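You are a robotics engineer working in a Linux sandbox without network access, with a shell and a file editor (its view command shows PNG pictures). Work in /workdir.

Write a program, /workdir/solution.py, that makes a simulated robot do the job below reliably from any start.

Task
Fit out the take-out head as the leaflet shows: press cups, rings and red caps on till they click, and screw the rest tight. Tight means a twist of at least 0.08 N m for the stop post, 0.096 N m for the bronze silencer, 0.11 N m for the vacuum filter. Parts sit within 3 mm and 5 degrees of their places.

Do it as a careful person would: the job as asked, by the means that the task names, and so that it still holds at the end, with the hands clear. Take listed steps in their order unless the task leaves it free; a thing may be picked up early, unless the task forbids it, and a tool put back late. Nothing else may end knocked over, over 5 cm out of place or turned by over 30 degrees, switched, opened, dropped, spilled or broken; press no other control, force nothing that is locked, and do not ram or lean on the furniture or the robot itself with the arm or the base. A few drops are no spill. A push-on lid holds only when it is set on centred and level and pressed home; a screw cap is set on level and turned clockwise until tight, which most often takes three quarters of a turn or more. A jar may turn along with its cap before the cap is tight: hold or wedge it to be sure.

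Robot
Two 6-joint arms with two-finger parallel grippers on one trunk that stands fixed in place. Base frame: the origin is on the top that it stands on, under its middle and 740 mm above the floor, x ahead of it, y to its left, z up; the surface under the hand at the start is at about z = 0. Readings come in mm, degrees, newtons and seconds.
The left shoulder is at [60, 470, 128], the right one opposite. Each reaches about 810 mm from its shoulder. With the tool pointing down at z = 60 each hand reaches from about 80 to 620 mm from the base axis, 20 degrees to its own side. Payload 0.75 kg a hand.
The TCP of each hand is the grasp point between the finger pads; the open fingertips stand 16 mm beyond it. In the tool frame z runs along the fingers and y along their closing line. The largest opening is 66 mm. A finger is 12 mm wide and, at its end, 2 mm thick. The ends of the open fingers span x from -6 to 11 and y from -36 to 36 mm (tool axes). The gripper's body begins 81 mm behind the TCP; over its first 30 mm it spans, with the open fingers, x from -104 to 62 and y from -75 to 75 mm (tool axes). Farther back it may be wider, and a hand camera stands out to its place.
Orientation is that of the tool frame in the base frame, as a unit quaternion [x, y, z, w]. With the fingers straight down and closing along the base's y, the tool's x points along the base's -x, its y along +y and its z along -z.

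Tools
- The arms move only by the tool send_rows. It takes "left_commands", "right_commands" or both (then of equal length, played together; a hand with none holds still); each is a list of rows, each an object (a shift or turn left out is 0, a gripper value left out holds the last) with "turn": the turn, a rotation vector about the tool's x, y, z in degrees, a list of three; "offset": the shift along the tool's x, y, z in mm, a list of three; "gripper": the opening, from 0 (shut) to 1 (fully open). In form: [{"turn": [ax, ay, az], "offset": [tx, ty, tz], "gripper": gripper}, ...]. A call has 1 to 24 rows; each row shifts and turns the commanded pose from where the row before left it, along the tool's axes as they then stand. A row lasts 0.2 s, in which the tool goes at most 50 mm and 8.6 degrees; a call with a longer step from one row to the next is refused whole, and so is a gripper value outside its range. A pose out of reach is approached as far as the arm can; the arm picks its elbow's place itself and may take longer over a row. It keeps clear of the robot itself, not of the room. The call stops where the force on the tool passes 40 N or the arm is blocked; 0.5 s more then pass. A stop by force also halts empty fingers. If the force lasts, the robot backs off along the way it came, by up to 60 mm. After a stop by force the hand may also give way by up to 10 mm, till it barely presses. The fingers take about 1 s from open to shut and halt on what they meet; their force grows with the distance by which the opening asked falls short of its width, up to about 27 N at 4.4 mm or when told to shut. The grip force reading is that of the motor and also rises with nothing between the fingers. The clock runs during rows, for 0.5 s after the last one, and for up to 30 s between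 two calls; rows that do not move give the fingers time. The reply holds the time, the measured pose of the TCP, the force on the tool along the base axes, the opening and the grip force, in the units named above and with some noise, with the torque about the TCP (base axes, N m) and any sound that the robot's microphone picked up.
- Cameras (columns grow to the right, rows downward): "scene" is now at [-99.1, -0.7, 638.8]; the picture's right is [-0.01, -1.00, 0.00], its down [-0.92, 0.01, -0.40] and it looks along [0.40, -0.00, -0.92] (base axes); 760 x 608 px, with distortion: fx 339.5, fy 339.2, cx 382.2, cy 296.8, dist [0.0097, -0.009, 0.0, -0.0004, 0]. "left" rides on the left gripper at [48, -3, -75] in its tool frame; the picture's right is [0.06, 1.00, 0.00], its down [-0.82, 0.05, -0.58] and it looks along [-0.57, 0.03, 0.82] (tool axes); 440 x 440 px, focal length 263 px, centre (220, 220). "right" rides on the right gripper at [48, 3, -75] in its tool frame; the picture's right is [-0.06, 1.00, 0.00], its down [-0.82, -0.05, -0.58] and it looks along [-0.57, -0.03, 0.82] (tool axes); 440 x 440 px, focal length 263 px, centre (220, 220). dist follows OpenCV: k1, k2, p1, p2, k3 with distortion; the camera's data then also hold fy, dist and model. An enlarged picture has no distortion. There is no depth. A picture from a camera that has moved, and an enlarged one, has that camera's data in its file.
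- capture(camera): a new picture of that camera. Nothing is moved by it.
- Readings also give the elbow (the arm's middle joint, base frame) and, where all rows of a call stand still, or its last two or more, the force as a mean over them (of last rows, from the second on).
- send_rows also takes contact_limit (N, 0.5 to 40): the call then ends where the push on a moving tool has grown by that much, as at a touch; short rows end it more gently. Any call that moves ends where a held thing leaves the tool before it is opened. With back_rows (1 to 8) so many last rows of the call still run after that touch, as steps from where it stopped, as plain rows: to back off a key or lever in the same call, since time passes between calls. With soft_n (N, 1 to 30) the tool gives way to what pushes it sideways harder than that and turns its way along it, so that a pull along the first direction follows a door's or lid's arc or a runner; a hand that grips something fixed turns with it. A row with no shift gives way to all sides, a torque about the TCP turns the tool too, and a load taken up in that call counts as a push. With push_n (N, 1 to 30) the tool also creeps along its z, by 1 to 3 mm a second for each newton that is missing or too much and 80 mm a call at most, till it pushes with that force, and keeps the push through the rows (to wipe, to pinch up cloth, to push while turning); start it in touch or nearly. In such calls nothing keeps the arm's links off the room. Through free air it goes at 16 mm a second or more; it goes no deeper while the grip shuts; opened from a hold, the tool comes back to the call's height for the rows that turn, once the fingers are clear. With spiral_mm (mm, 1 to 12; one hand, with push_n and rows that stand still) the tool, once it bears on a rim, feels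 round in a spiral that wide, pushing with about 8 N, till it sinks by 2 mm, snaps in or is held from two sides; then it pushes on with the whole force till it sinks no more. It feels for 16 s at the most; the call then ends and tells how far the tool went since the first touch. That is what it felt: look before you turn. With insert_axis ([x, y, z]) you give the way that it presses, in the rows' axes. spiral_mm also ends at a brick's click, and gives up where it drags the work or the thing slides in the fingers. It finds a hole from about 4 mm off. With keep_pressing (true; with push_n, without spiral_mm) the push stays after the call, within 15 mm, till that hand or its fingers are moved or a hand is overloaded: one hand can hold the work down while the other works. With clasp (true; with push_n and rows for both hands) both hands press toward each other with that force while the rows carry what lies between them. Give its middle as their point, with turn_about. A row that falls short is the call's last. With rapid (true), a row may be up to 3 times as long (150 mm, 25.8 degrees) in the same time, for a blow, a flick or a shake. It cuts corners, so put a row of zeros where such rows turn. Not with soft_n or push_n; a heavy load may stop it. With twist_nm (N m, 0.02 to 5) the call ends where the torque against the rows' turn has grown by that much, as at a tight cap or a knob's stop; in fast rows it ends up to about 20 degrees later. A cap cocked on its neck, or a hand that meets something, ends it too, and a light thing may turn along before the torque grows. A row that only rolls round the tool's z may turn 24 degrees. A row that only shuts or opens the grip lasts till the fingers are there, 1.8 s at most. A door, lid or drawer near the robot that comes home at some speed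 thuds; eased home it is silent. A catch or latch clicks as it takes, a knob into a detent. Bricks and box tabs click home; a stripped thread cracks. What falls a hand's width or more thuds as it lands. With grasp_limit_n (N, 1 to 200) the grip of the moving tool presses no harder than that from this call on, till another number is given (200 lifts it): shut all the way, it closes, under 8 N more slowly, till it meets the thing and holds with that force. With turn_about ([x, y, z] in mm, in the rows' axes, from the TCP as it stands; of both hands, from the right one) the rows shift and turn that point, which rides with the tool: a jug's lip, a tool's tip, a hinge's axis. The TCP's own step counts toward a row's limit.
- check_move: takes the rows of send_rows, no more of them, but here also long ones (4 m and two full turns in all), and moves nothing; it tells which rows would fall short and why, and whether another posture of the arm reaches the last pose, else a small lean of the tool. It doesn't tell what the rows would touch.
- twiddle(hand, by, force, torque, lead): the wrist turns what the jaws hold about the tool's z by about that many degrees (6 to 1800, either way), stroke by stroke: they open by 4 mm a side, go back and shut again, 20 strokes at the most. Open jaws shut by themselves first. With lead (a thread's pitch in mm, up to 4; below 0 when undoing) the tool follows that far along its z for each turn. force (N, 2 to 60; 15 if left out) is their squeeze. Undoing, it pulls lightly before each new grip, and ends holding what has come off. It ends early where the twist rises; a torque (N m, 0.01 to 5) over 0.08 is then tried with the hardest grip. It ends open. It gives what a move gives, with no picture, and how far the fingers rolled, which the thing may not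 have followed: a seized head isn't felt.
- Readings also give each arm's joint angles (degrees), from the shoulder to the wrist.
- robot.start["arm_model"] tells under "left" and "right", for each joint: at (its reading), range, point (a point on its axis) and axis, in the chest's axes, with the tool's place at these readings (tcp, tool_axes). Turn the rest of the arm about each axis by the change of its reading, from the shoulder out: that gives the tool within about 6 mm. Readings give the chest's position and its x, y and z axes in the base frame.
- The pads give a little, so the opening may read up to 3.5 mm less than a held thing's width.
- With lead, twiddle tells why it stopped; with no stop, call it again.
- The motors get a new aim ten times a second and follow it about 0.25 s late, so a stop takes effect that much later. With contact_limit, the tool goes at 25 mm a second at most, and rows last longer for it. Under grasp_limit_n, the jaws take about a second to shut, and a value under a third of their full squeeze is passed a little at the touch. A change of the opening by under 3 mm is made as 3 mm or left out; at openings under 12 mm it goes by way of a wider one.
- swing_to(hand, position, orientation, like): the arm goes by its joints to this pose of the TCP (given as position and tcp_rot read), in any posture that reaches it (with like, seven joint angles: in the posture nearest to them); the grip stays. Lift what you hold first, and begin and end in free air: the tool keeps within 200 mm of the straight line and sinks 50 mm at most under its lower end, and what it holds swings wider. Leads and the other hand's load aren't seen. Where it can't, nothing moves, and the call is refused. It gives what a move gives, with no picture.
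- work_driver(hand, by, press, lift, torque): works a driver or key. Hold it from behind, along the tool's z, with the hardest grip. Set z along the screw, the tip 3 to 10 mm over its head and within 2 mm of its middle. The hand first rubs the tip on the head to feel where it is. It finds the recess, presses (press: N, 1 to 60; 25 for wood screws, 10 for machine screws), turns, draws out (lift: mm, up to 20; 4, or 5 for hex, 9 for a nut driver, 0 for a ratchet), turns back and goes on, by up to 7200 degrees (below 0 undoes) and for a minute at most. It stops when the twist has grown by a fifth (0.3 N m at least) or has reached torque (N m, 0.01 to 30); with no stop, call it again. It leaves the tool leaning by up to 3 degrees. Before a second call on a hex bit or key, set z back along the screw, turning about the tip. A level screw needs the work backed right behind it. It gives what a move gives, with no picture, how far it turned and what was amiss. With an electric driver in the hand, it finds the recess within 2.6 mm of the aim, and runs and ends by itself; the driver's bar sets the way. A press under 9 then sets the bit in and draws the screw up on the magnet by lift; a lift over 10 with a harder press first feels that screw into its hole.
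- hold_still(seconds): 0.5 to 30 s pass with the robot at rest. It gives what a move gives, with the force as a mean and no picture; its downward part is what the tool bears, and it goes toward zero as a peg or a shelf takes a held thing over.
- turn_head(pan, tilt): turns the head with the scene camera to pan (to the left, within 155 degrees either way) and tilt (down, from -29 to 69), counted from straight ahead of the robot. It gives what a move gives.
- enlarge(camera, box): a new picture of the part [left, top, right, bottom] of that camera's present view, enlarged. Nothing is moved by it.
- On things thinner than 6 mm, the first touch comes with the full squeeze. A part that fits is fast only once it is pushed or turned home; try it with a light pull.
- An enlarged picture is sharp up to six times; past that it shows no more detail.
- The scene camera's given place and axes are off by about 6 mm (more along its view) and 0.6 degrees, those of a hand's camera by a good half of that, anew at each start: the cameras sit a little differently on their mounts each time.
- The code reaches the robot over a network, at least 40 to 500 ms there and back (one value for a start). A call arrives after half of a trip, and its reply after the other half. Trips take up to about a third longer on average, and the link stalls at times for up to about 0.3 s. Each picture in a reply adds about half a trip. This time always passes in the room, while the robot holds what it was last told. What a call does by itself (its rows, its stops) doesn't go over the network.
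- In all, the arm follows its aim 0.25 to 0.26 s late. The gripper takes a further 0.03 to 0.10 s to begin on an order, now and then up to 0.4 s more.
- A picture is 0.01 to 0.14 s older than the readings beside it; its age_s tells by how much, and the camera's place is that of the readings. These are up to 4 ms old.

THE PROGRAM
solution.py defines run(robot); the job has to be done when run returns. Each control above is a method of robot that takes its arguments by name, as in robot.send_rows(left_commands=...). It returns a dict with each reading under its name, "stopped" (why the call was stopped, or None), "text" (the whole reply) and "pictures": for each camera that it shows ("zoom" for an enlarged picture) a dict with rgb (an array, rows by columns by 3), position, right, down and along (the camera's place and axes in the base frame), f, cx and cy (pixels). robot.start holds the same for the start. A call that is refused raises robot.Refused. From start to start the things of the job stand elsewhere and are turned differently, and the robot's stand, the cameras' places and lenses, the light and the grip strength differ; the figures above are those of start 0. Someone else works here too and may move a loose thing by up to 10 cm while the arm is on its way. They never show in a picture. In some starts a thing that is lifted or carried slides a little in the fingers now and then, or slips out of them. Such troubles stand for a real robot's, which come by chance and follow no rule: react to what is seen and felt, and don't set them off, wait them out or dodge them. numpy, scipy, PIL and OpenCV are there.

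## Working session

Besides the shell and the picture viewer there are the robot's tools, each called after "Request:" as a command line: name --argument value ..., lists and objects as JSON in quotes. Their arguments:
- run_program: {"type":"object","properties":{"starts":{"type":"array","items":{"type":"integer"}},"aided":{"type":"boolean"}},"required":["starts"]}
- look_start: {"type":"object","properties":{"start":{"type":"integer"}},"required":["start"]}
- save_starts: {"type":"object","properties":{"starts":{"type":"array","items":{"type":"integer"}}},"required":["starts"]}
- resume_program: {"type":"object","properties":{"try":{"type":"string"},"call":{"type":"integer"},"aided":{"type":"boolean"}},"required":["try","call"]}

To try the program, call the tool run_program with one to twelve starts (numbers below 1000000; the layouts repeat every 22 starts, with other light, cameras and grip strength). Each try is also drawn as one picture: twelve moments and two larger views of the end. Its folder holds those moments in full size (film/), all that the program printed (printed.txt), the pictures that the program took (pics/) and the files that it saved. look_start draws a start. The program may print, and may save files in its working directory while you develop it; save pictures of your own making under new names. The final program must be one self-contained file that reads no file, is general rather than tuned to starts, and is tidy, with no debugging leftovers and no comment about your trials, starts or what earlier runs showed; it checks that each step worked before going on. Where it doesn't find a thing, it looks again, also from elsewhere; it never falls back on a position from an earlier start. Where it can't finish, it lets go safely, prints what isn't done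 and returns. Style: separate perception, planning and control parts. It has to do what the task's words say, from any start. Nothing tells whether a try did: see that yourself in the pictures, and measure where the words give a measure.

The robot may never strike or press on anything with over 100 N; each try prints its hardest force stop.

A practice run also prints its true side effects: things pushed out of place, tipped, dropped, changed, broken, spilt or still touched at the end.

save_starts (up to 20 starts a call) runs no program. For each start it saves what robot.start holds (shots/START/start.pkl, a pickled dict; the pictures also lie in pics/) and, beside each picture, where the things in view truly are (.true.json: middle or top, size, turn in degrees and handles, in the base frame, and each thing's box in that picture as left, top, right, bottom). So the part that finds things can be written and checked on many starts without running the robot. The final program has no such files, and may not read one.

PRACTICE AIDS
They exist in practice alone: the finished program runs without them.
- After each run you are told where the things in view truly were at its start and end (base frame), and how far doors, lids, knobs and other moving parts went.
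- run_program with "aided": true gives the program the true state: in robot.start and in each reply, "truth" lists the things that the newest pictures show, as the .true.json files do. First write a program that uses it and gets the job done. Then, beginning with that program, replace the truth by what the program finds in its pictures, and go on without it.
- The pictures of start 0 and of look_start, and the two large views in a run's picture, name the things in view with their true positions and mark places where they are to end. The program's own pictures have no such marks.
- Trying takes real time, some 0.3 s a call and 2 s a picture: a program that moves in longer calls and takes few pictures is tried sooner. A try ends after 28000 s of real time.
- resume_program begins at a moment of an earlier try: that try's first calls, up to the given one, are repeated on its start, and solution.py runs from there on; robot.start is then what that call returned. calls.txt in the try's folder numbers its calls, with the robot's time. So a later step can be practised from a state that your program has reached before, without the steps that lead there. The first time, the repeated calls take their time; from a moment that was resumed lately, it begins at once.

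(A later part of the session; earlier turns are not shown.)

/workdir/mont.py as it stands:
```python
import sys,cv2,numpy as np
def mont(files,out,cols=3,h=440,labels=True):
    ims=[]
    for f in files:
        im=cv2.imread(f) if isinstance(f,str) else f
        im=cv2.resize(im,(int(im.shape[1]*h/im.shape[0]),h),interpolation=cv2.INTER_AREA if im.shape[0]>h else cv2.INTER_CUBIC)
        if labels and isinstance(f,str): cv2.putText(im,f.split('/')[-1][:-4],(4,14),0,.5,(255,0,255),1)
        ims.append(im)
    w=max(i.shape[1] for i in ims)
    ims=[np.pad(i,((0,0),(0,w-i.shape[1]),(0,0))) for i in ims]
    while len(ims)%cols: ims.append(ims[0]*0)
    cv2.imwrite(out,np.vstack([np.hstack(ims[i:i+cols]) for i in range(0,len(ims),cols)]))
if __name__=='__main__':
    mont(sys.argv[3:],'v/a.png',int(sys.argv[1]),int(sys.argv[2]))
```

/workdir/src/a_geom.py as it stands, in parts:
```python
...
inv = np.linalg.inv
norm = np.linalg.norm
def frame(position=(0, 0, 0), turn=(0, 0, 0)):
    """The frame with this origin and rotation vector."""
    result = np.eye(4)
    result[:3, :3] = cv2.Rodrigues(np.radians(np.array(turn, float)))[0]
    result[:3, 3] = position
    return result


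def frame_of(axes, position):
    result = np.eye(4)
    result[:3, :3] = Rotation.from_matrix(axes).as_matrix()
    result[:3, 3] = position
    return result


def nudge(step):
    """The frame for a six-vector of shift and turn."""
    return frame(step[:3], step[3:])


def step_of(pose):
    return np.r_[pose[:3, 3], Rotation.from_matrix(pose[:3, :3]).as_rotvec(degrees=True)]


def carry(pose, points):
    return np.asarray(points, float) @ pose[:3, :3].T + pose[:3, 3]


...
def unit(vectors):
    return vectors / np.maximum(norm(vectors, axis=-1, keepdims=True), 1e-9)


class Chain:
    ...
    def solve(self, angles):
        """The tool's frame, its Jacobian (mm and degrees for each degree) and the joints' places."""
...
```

View /workdir/v/a.png

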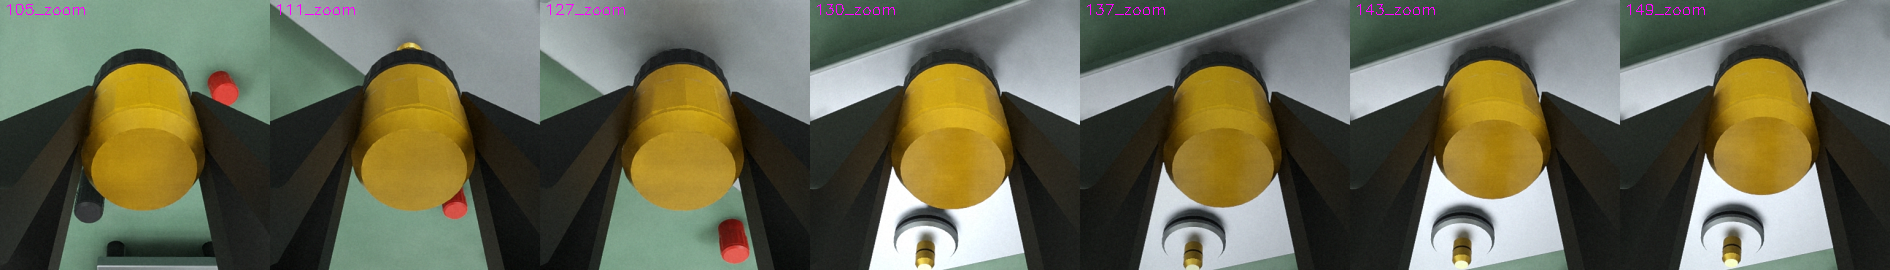

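```bash
cd /workdir && cat > src/b_things.py <<'E'


# ======================================================================================================
# The things of the job
# ======================================================================================================

def ramp(value, low, high):
    return np.clip((value - low) / (high - low), 0, 1)


# Each colour tells from 0 to 1 how well a tone fits it. A tone is log(r / g), log(b / g) and brightness.

def green(red, blue, light):
    return (ramp(-(red + blue) / 2, 0.06, 0.11) * ramp(-red, 0.02, 0.08) * ramp(blue, -0.55, -0.4)
            * ramp(-blue, -0.04, 0.03) * ramp(light, 15, 28))


def pale(red, blue, light):
    return ramp(abs(red + blue) / 2, 0.13, 0.08) * ramp(abs(red - blue), 0.35, 0.25) * ramp(light, 55, 80)


def dark(red, blue, light):
    return ramp(light, 85, 62) * ramp(np.hypot(red, blue), 0.5, 0.3) * ramp(-(red + blue) / 2 * light, 8, 4)


def grey(red, blue, light):
    return ramp(abs(red + blue) / 2, 0.15, 0.09) * ramp(abs(red - blue), 0.4, 0.3)


def cup_blue(red, blue, light):
    return ramp(blue - red, 0.55, 0.85) * ramp(blue, 0.2, 0.35)


def cap_red(red, blue, light):
    return ramp(red, 0.5, 0.7) * ramp(blue, -0.5, -0.35)


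def brass(red, blue, light):
    return ramp(-blue, 0.33, 0.5) * ramp(red, -0.05, 0.08)


def bronze(red, blue, light):
    return brass(red, blue, light) * ramp(-blue, 1.4, 1.15)


def yellow(red, blue, light):
    return ramp(-blue, 0.85, 1.15) * ramp(red, -0.05, 0.08)


def yellow_or_dark(red, blue, light):
    return np.maximum(brass(red, blue, light), dark(red, blue, light))


@dataclass
class Edges:
    """Points on a body's outline with their outward normals, and the colours expected on either side."""
    points: np.ndarray
    normals: np.ndarray
    inside: object = None
    outside: object = None

    def where(self, keep):
        return Edges(self.points[keep], self.normals[keep], self.inside, self.outside)


def edges_along(points, tangents, outwards, eye, inside=None, outside=None):
    normals = unit(np.cross(tangents, eye - points))
    return Edges(points, normals * np.sign((normals * outwards).sum(1))[:, None], inside, outside)


class Solid:
    """A body turned about z, given by (radius, height) pairs from its foot up."""

    def __init__(self, profile, colour=None, creases=()):
        self.profile, self.colour, self.creases = np.array(profile, float), colour, creases
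        self.radius, self.height = self.profile.max(0)
        self.levels = np.union1d(self.profile[:, 1], np.linspace(self.profile[0, 1], self.height, 30))

    def radius_at(self, heights):
        return np.interp(heights, self.profile[:, 1], self.profile[:, 0], left=-9, right=-9)

    def hides(self, points, eye, margin, or_behind=False):
        """Whether the body, grown by the margin, lies on the way from each point to the eye."""
        rays = eye - points
        at_levels = (self.levels - points[:, 2:]) / np.where(abs(rays[:, 2:]) < 1e-6, 1e-6, rays[:, 2:])
        nearest = -(points[:, :2] * rays[:, :2]).sum(1) / np.maximum((rays[:, :2] ** 2).sum(1), 1e-6)
        shares = np.c_[at_levels, nearest]
        radii = np.c_[np.tile(self.radius_at(self.levels), (len(points), 1)),
                      self.radius_at(points[:, 2] + nearest * rays[:, 2])]
        hit = np.hypot(points[:, :1] + shares * rays[:, :1], points[:, 1:2] + shares * rays[:, 1:2]) < radii + margin
        return (hit if or_behind else hit & (shares > 2e-3)).any(1)

    @staticmethod
    def circle(radius, height, spacing):
        angles = np.linspace(0, 2 * np.pi, max(12, int(2 * np.pi * radius / spacing)), endpoint=False)
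        outwards = np.c_[np.cos(angles), np.sin(angles), 0 * angles]
        return outwards * radius + (0, 0, height), np.cross((0, 0, 1), outwards), outwards

    def outline(self, eye, spacing):
        """The silhouette as seen from the eye, and the creases on the top if that shows."""
        pieces = []
        for radius, height in self.profile:
            points, tangents, _ = self.circle(radius, height, spacing)
            pieces.append((points, tangents, points - (0, 0, (self.height + self.profile[0, 1]) / 2)))
        for (low_r, low_z), (high_r, high_z) in zip(self.profile, self.profile[1:]):
            if high_z - low_z < 0.8:
                continue
            cosine = (low_r - (low_r - high_r) / (high_z - low_z) * (eye[2] - low_z)) / max(norm(eye[:2]), 1e-6)
            count = max(1, int((high_z - low_z) / spacing))
            for side in (1, -1) if abs(cosine) < 1 else ():
                angle = np.arctan2(eye[1], eye[0]) + side * np.arccos(cosine)
                outward = np.array([np.cos(angle), np.sin(angle), 0])
                along = outward * (high_r - low_r) + (0, 0, high_z - low_z)
                points = outward * low_r + (0, 0, low_z) + np.outer((np.arange(count) + 0.5) / count, along)
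                pieces.append((points, np.tile(along, (count, 1)), np.tile(outward, (count, 1))))
        silhouette = edges_along(*map(np.vstack, zip(*pieces)), eye, self.colour)
        found = [silhouette.where(~self.hides(silhouette.points, eye, -0.04, or_behind=True))]
        if eye[2] > self.height + 0.3 * norm(eye[:2]):
            found += [edges_along(*self.circle(*crease, spacing), eye) for crease in self.creases]
        return found

    def hull(self):
        return np.vstack([self.circle(radius, height, 4)[0] for radius, height in self.profile])


@dataclass(eq=False)
class Kind:
    name: str
    solid: Solid
    mark: object        # the colour by which it is found
    pin: Solid          # what it goes on
    seat: float         # height of its foot when it is home
    entry: float        # how far above its seat it first meets its pin
    hold: float         # height of the fingertips above its foot in a grasp
    twist: float = 0.0  # N m that make it tight; 0 for a part that is pressed on
    squash: float = 1.0  # its width in a full grip as a share of its free width


PLATE_TOP, PLATE_BOTTOM, PLATE_HALF = 32.0, 20.0, np.array([55.6, 139.45])

CUP = Kind('suction cup', Solid([(8.5, 0), (8.5, 11), (10.5, 13.5), (7.5, 16), (10.5, 18.5), (7.5, 20), (11, 25)],
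                                cup_blue, [(11, 25)]),
           cup_blue, Solid([(4, 39), (4, 48), (2.7, 50)], brass), seat=39, entry=11, hold=5, squash=0.7)
RING = Kind('centring ring', Solid([(19.5, 0), (19.5, 35.5), (19, 36)], pale, [(14.3, 33)]),
            pale, Solid([(14, 32), (14, 37.7), (12.7, 39)]), seat=32, entry=7, hold=17)
CAP = Kind('blanking cap', Solid([(7.5, 0), (7.5, 7), (7.75, 7.3), (7.75, 17), (7.5, 17.3), (7.5, 19), (6.5, 20)],
                                 cap_red, [(6.5, 20)]),
           cap_red, Solid([(3, 32), (3, 41), (1.7, 43)]), seat=32, entry=11, hold=8)
SILENCER = Kind('bronze silencer', Solid([(11, 0), (11, 7), (10, 7.3), (10, 22), (7.6, 36), (5.7, 38)],
                                         brass, [(5.7, 38)]),
                bronze, Solid([(4, 32), (4, 38), (3, 40)], brass), seat=32, entry=8, hold=13, twist=0.096)
FILTER = Kind('vacuum filter', Solid([(15, 0), (15.2, 9.5), (14.5, 10), (14.5, 36), (12, 40)],
                                     yellow_or_dark, [(12, 40)]),
              yellow, Solid([(6, 32), (6, 38), (5, 40)], brass), seat=32, entry=8, hold=14, twist=0.11)
POST = Kind('stop post', Solid([(9.5, 0), (9.5, 19), (9.75, 19.3), (9.75, 38), (9.5, 38.3), (9.5, 40), (8, 42)],
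                               dark, [(8, 42)]),
            dark, Solid([(3, 32), (3, 38), (2, 40)]), seat=32, entry=8, hold=13, twist=0.08)


@dataclass(eq=False)
class Site:
    """A place on the plate, in the plate's frame: x toward the row of pins, y along the rows."""
    kind: Kind
    x: float
    y: float
    filled: bool = False
    done: bool = False

    @property
    def base(self):
        return np.array([self.x, self.y, 0.0])

    @property
    def seat(self):
        return frame((self.x, self.y, self.kind.seat))


def leaflet_sites():
    """The places in the order of the leaflet's steps."""
    return ([Site(kind, -28, y) for kind in (CUP, RING) for y in (-102, -34, 34, 102)]
            + [Site(CAP, 36, -22), Site(CAP, 36, 22), Site(SILENCER, 36, -72), Site(FILTER, 36, 70),
               Site(POST, 36, -124), Site(POST, 36, 124)])


@dataclass(eq=False)
class Part:
    """A loose part; its frame has the origin in its foot and z along its axis."""
    kind: Kind
    pose: np.ndarray


def plate_solids(sites):
    """The pins and fitted parts that show on the plate, each with its place."""
    ringed = {site.y for site in sites if site.kind is RING and site.filled}
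    return [(site.kind.solid, site.seat[:3, 3]) if site.filled else (site.kind.pin, site.base)
            for site in sites if not (site.kind is CUP and site.y in ringed)]


def plate_outline(sites, eye, spacing):
    solids = plate_solids(sites)
    rim = []
    for axis, side in ((0, 1), (0, -1), (1, 1), (1, -1)):
        outward, along, length = np.eye(3)[axis] * side, np.eye(3)[1 - axis], PLATE_HALF[1 - axis] - 4
        if eye @ outward < PLATE_HALF[axis] - 3:
            points = outward * PLATE_HALF[axis] + (0, 0, PLATE_TOP) + np.outer(np.arange(-length, length, 2 * spacing), along)
            rim.append(edges_along(points, along, outward, eye, grey, green))
    groups = [(None, edges) for edges in rim]
    for index, (solid, place) in enumerate(solids):
        for edges in solid.outline(eye - place, spacing):
            edges.points = edges.points + place
            groups.append((index, edges.where(edges.points[:, 2] > place[2] + solid.profile[0, 1] + 0.5)))
    points = np.vstack([edges.points for _, edges in groups])
    owners = np.concatenate([np.full(len(edges.points), -1 if owner is None else owner) for owner, edges in groups])
    hidden = np.zeros(len(points), bool)
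    for index, (solid, place) in enumerate(solids):
        near = (owners != index) & (norm((points - place)[:, :2], axis=1) < solid.radius + 2 * solid.height)
        hidden[near] |= solid.hides(points[near] - place, eye - place, 1.0)
    cuts = np.cumsum([len(edges.points) for _, edges in groups])[:-1]
    return [edges.where(~gone) for (_, edges), gone in zip(groups, np.split(hidden, cuts))]


def finger_outline(opening, eye):
    """The edges of both fingers that stand out in a hand camera's picture, in the tool frame."""
    found = []
    for side in (1, -1):
        near, far, outer, near_root, far_root = (np.array([x, side * (opening / 2 + y), z]) for x, y, z in (
            (8.5, -0.1, 14.85), (-1.25, -0.1, 14.9), (8.5, 1.35, 14.85), (14.2, 15.7, -15), (-12.35, 3.1, -15)))
        for start, end, outward, count in ((near, far, -side, 6), (outer, near_root, side, 16), (far, far_root, -side, 16)):
            points = start + np.outer(np.linspace(0.15, 0.85, count), end - start)
            found.append(edges_along(points, end - start, np.array([0, outward, 0]), eye, dark))
    return found


def finger_hulls(opening):
    """Convex point sets in the tool frame that cover what the fingers hide from the hand's camera."""
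    blade = [(9.5, -0.8, 16), (9.5, 2.5, 16), (-2.5, -0.8, 16), (-2.5, 2.5, 16), (-25, 5, -45), (22, 32, -45),
             (-25, 60, -45), (18, 4, -45), (-32, 6, -66), (18, 40, -60)]
    root = [(19, 14, -24), (19, 40, -30), (19, 60, -45), (-25, 6, -45), (-32, 6, -66), (18, 40, -60)]
    return [(np.array(points) + (0, opening / 2, 0)) * (1, side, 1) for points in (blade, root) for side in (1, -1)]
E
cat > src/c_see.py <<'E'


# ======================================================================================================
# Perception
# ======================================================================================================

class Picture:
    """An undistorted picture with its lens, and a mask of what can't be trusted in it."""

    def __init__(self, rgb, focal, centre):
        self.colours = cv2.GaussianBlur(np.asarray(rgb, np.float32), (0, 0), 0.7)
        self.focal, self.centre = focal, np.array(centre, float)
        self.size = np.array(self.colours.shape[1::-1])
        self.clear = np.ones(self.colours.shape[:2], np.float32)
        self.cast, self.table_light, self.maps = np.zeros(2), None, {}
        red, blue, light = self.tones(self.colours[::4, ::4])
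        table = (green(red, blue, light) > 0.5) & (light > 50)
        if table.mean() > 0.02:
            self.cast = np.clip([np.median(red[table]) + 0.22, np.median(blue[table]) + 0.15], -0.08, 0.08)
            self.table_light = np.median(light[table])

    @classmethod
    def of(cls, data):
        return cls(data['rgb'], data['f'], (data['cx'], data['cy']))

    def tones(self, colours):
        logs = np.log(np.maximum(colours, 0) + 8)
        return logs[..., 0] - logs[..., 1] - self.cast[0], logs[..., 2] - logs[..., 1] - self.cast[1], colours.mean(-1)

    def project(self, points):
        return points[..., :2] / np.maximum(points[..., 2:], 1.0) * self.focal + self.centre

    def rays(self, pixels):
        return np.c_[(pixels - self.centre) / self.focal, np.ones(len(pixels))]

    @staticmethod
    def read(image, pixels, outside=0.0, how=cv2.INTER_LINEAR):
        """The image's values at a two-dimensional array of pixels."""
        return cv2.remap(image, (np.clip(pixels, -9, 9999) - 0.5).astype(np.float32), None, how,
                         borderMode=cv2.BORDER_CONSTANT, borderValue=outside)

    def cover(self, points):
        """Masks the convex hull of these points of the camera's frame."""
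        corners = cv2.convexHull(np.clip(self.project(points), -9999, 9999).astype(np.int32))
        cv2.fillConvexPoly(self.clear, corners, 0.0)
        cv2.polylines(self.clear, [corners], True, 0.0, 5)

    def map_of(self, colour):
        if colour not in self.maps:
            self.maps[colour] = colour(*self.tones(self.colours)).astype(np.float32)
        return self.maps[colour]

    def find_edges(self, pose, edges, reach, masked):
        """Searches along the normals. Gives the shifts in mm, whether found, whether in view, and mm a pixel."""
        points, normals = carry(pose, edges.points), edges.normals @ pose[:3, :3].T
        pixels = self.project(points)
        slope = (self.project(points + 0.01 * normals) - pixels) * 100
        grain = 1 / np.maximum(norm(slope, axis=1), 1e-3)
        reach = np.clip(reach / np.median(grain), 2.0, 30.0)
        steps = np.arange(-np.ceil(reach) - 3, np.ceil(reach) + 3.1, 0.5)
        lines = pixels[:, None] + steps[None, :, None] * unit(slope)[:, None]
        shown = (points[:, 2] > 20) & (pixels > 4).all(1) & (pixels < self.size - 4).all(1)
        colours = self.read(self.colours, np.clip(lines, 2, self.size - 2), how=cv2.INTER_CUBIC)
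        change = norm(colours[:, 2:] - colours[:, :-2], axis=2)
        before, strength, after = change[:, 4:-6], change[:, 5:-5], change[:, 6:-4]
        score = np.where((strength >= before) & (strength > after) & (strength > 5), strength / (strength + 25), 0)
        if edges.inside is not None:
            tones = self.tones(colours)
            inside = edges.inside(*tones)
            outside = edges.outside(*tones) if edges.outside else 1 - inside
            if edges.inside is pale:
                outside = 0.5 + outside / 2
            gate = inside[:, 1:-11] * outside[:, 11:-1]
            score *= gate * (gate > 0.2)
        if masked:
            clear = self.read(self.clear, lines) > 0.9
            score *= clear[:, 3:-9] & clear[:, 9:-3]
            shown &= clear[:, len(steps) // 2 - 3] & clear[:, len(steps) // 2 + 3]
        steps = steps[6:-6]
        best = np.arange(len(points)), (score * np.exp(-(steps / reach) ** 2)).argmax(1)
        bend = np.minimum(before[best] - 2 * strength[best] + after[best], -1e-6)
        shifts = (steps[best[1]] + 0.25 * (before[best] - after[best]) / bend) * grain
        return shifts, shown & (score[best] > 0), shown, grain


@dataclass
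class Fit:
    pose: np.ndarray          # the body in the camera's frame
    information: np.ndarray   # what the edges alone tell about a step from that pose
    pull: np.ndarray          # information times the step that they ask for
    width: float              # the body's scale along its y
    support: float            # the share of its silhouette in view that lies on edges
    length: float             # mm of silhouette that lie on edges


def align(pictures, outline, pose, spread, reaches, masked=True, width=1.0, width_spread=1e-4):
    """Moves a body's outline onto the edges in pictures from one viewpoint.

    The outline is a function of the eye's place; spread is the covariance of a step of the body's pose.
    The last picture is the sharpest and serves wherever it shows the body.
    """
    prior = np.diag(np.r_[np.zeros(6), width_spread ** -2])
    prior[:6, :6] = inv(spread)
    state, fit = np.zeros(7), Fit(pose, np.zeros((6, 6)), np.zeros(6), width, 0.0, 0.0)
    for reach in reaches:
        current, scale = pose @ nudge(state[:6]), np.array([1, width + state[6], 1])
        eye = inv(current)[:3, 3]
        spacing = np.clip(3 * norm(eye) / pictures[-1].focal, 1.0, 2.5)
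        rows, shifts, noise, on_edge, in_view = [], [], [], 0, 0
        for edges in outline(eye / scale, spacing):
            edges = Edges(edges.points * scale, unit(edges.normals / scale), edges.inside, edges.outside)
            for picture in reversed(pictures):
                if not len(edges.points):
                    break
                shift, found, shown, grain = picture.find_edges(current, edges, reach, masked)
                points, normals = edges.points[found], edges.normals[found]
                rows.append(np.c_[normals, np.radians(np.cross(points, normals)), points[:, 1] * normals[:, 1]])
                shifts.append(shift[found])
                noise.append((0.1 + 0.35 * grain[found]) * (1 if edges.inside else 1.5))
                if edges.inside:
                    on_edge += (found & (abs(shift) < 0.3 + 0.9 * grain)).sum()
                    in_view += shown.sum()
                edges = edges.where(~shown)
        if not on_edge and not sum(map(len, shifts)):
            return fit
        rows, shifts, noise, step = np.vstack(rows), np.concatenate(shifts), np.concatenate(noise), np.zeros(7)
        for _ in range(4):
            tolerance = np.maximum(1.5 * noise, reach / 4)
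            weights = spacing / 4 / noise ** 2 / (1 + ((shifts - rows @ step) / tolerance) ** 2) ** 2
            information, pull = rows.T @ (rows * weights[:, None]), rows.T @ (weights * shifts)
            step = np.linalg.solve(information + prior, pull - prior @ state)
        refined = current @ nudge(step[:6])
        state = np.r_[step_of(inv(pose) @ refined), state[6] + step[6]]
        fit = Fit(refined, information[:6, :6], (pull - information @ step)[:6], width + state[6],
                  on_edge / max(in_view, 1), on_edge * spacing)
    return fit
E
cat > dev/lib.py <<'E'
import sys,glob,pickle,json,time
sys.path.insert(0,'/workdir')
for _f in sorted(glob.glob('/workdir/src/*.py')): exec(compile(open(_f).read(),_f,'exec'),globals())
import mont
np.set_printoptions(precision=2, suppress=True, linewidth=200)
def given(p): return frame_of(np.array([p['right'],p['down'],p['along']]).T,p['position'])
def draw(pic,pose,outline,width=1.,sc=2,im=None,mask=True,col=None):
    if im is None:
        im=np.clip(pic.colours[...,::-1]**.8*3.0,0,255).astype(np.uint8)
        if mask: im[cv2.morphologyEx((pic.clear>0).astype(np.uint8),cv2.MORPH_GRADIENT,np.ones((2,2)))>0]=(255,255,0)
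        im=cv2.resize(im,None,fx=sc,fy=sc,interpolation=cv2.INTER_CUBIC)
    s=np.array([1,width,1]); eye=inv(pose)[:3,3]
    for e in outline(eye/s,np.clip(3*norm(eye)/pic.focal,1,2.5)):
        for u,v in pic.project(carry(pose,e.points*s)):
            if abs(u)<4000 and abs(v)<4000: cv2.circle(im,(int((u*sc-.5)*8),int((v*sc-.5)*8)),9,col or ((255,0,255) if e.inside else (0,255,0)),-1,cv2.LINE_AA,3)
    return im
E
cat > dev/a12.py <<'E'
exec(open('/workdir/dev/lib.py').read())
CAL=dict(left=([0.71,0.24,0.54,-2.02,-0.99,-0.62],[-2.0,-3.39,-1.65,-0.08,0.46,0.35]),right=([-1.47,0.14,-0.15,1.59,1.90,-4.85],[1.4,1.69,-0.77,0.24,0.23,0.18]))
K=dict(cup=CUP,cap=CAP,ring=RING,silencer=SILENCER,filter=FILTER,post=POST)
ims=[]; seen=set()
for run in ('014','015','016'):
  L=[e for e in pickle.load(open(f'/workdir/runs/{run}_start2/log.pkl','rb')) if e[0]=='pic']
  for e in L:
    _,side,tag,box,p,r,_=e
    if not (tag.startswith(('up ','over ')) and box) : continue
    k=K[tag.split()[1]]
    if run!='014' and k is SILENCER: continue
    M=inv(frame_of(Rotation.from_quat(r[side+'_tcp_rot']).as_matrix(),r[side+'_position']))@given(p)@nudge(np.array(CAL[side][1]))
    pic=Picture.of(p); w=r[side+'_grip_width']
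    for h in finger_hulls(w): pic.cover(carry(inv(M),h))
    z=dict(cup=20,cap=24,ring=33,silencer=28.6,filter=28.6,post=28.5)[tag.split()[1]]; H=frame((0,0,z),(0,180,0))
    t=time.time(); f=align([pic],k.solid.outline,inv(M)@H,np.diag([2,.5,1.5,1,4,.01])**2,(3,2,1,.6,.6),k is POST,k.squash if w<16 else .9 if k is CUP else 1,.1 if k is CUP else 1e-4)
    print(tag,w,step_of(inv(H)@M@f.pose),'w %.2f sup %.2f len %.0f'%(f.width,f.support,f.length),np.sqrt(np.diag(inv(f.information+np.diag([2,.5,1.5,1,4,.01])**2*0+inv(np.diag([2,.5,1.5,1,4,.01])**2))))[:5],'%.2f'%(time.time()-t))
    if k not in seen or k is RING: ims.append(draw(pic,f.pose,k.solid.outline,f.width)[0:720,110:770]); seen.add(k)
mont.mont(ims,'/workdir/v/a.png',4,500)
E
python dev/a12.py
```

```text
up cup 17.0 [-1.15  1.11 -1.29  0.1  -0.3   0.  ] w 0.89 sup 0.85 len 82 [0.15 0.08 0.22 0.24 0.36] 0.01
over cup 12.2 [-1.59  1.04 -3.06 -0.56  1.21  0.  ] w 0.70 sup 0.79 len 78 [0.19 0.09 0.28 0.27 0.43] 0.01
up cap 14.0 [-1.83  1.03 -0.67 -0.21 -0.38 -0.  ] w 1.00 sup 0.97 len 83 [0.2  0.1  0.41 0.36 0.58] 0.01
over cap 14.0 [-1.92  1.11 -2.29 -0.18 -0.45 -0.  ] w 1.00 sup 0.91 len 78 [0.2  0.1  0.42 0.37 0.57] 0.01
up ring 37.5 [-2.79  0.13  1.67 -0.11  0.    0.  ] w 1.00 sup 1.00 len 197 [0.07 0.06 0.1  0.14 0.18] 0.01
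over ring 37.5 [-1.99  0.6  -0.42  0.82 -2.41 -0.  ] w 1.00 sup 0.85 len 168 [0.11 0.1  0.12 0.2  0.24] 0.01
up silencer 19.7 [ 0.65  0.09  3.95 -0.5  -5.52  0.  ] w 1.00 sup 0.66 len 84 [0.15 0.09 0.4  0.2  0.35] 0.01
over silencer 19.7 [-0.11  0.22  3.25 -0.39 -4.89  0.  ] w 1.00 sup 0.61 len 77 [0.2  0.09 0.39 0.19 0.41] 0.01
up post 17.6 [-0.99  0.87 -0.19 -0.21 -0.25 -0.  ] w 1.00 sup 0.89 len 41 [0.19 0.18 0.4  0.3  0.38] 0.01
over post 17.6 [ 0.32  0.2  -1.69 -0.08 -0.34 -0.  ] w 1.00 sup 0.94 len 44 [0.17 0.15 0.37 0.26 0.36] 0.01
up filter 27.5 [-0.6   0.84  0.   -0.31 -0.3   0.  ] w 1.00 sup 0.49 len 84 [0.11 0.12 0.17 0.21 0.21] 0.01
over filter 27.5 [ 0.1   0.24 -1.52 -0.2  -0.41  0.  ] w 1.00 sup 0.56 len 96 [0.11 0.08 0.16 0.17 0.23] 0.01
```

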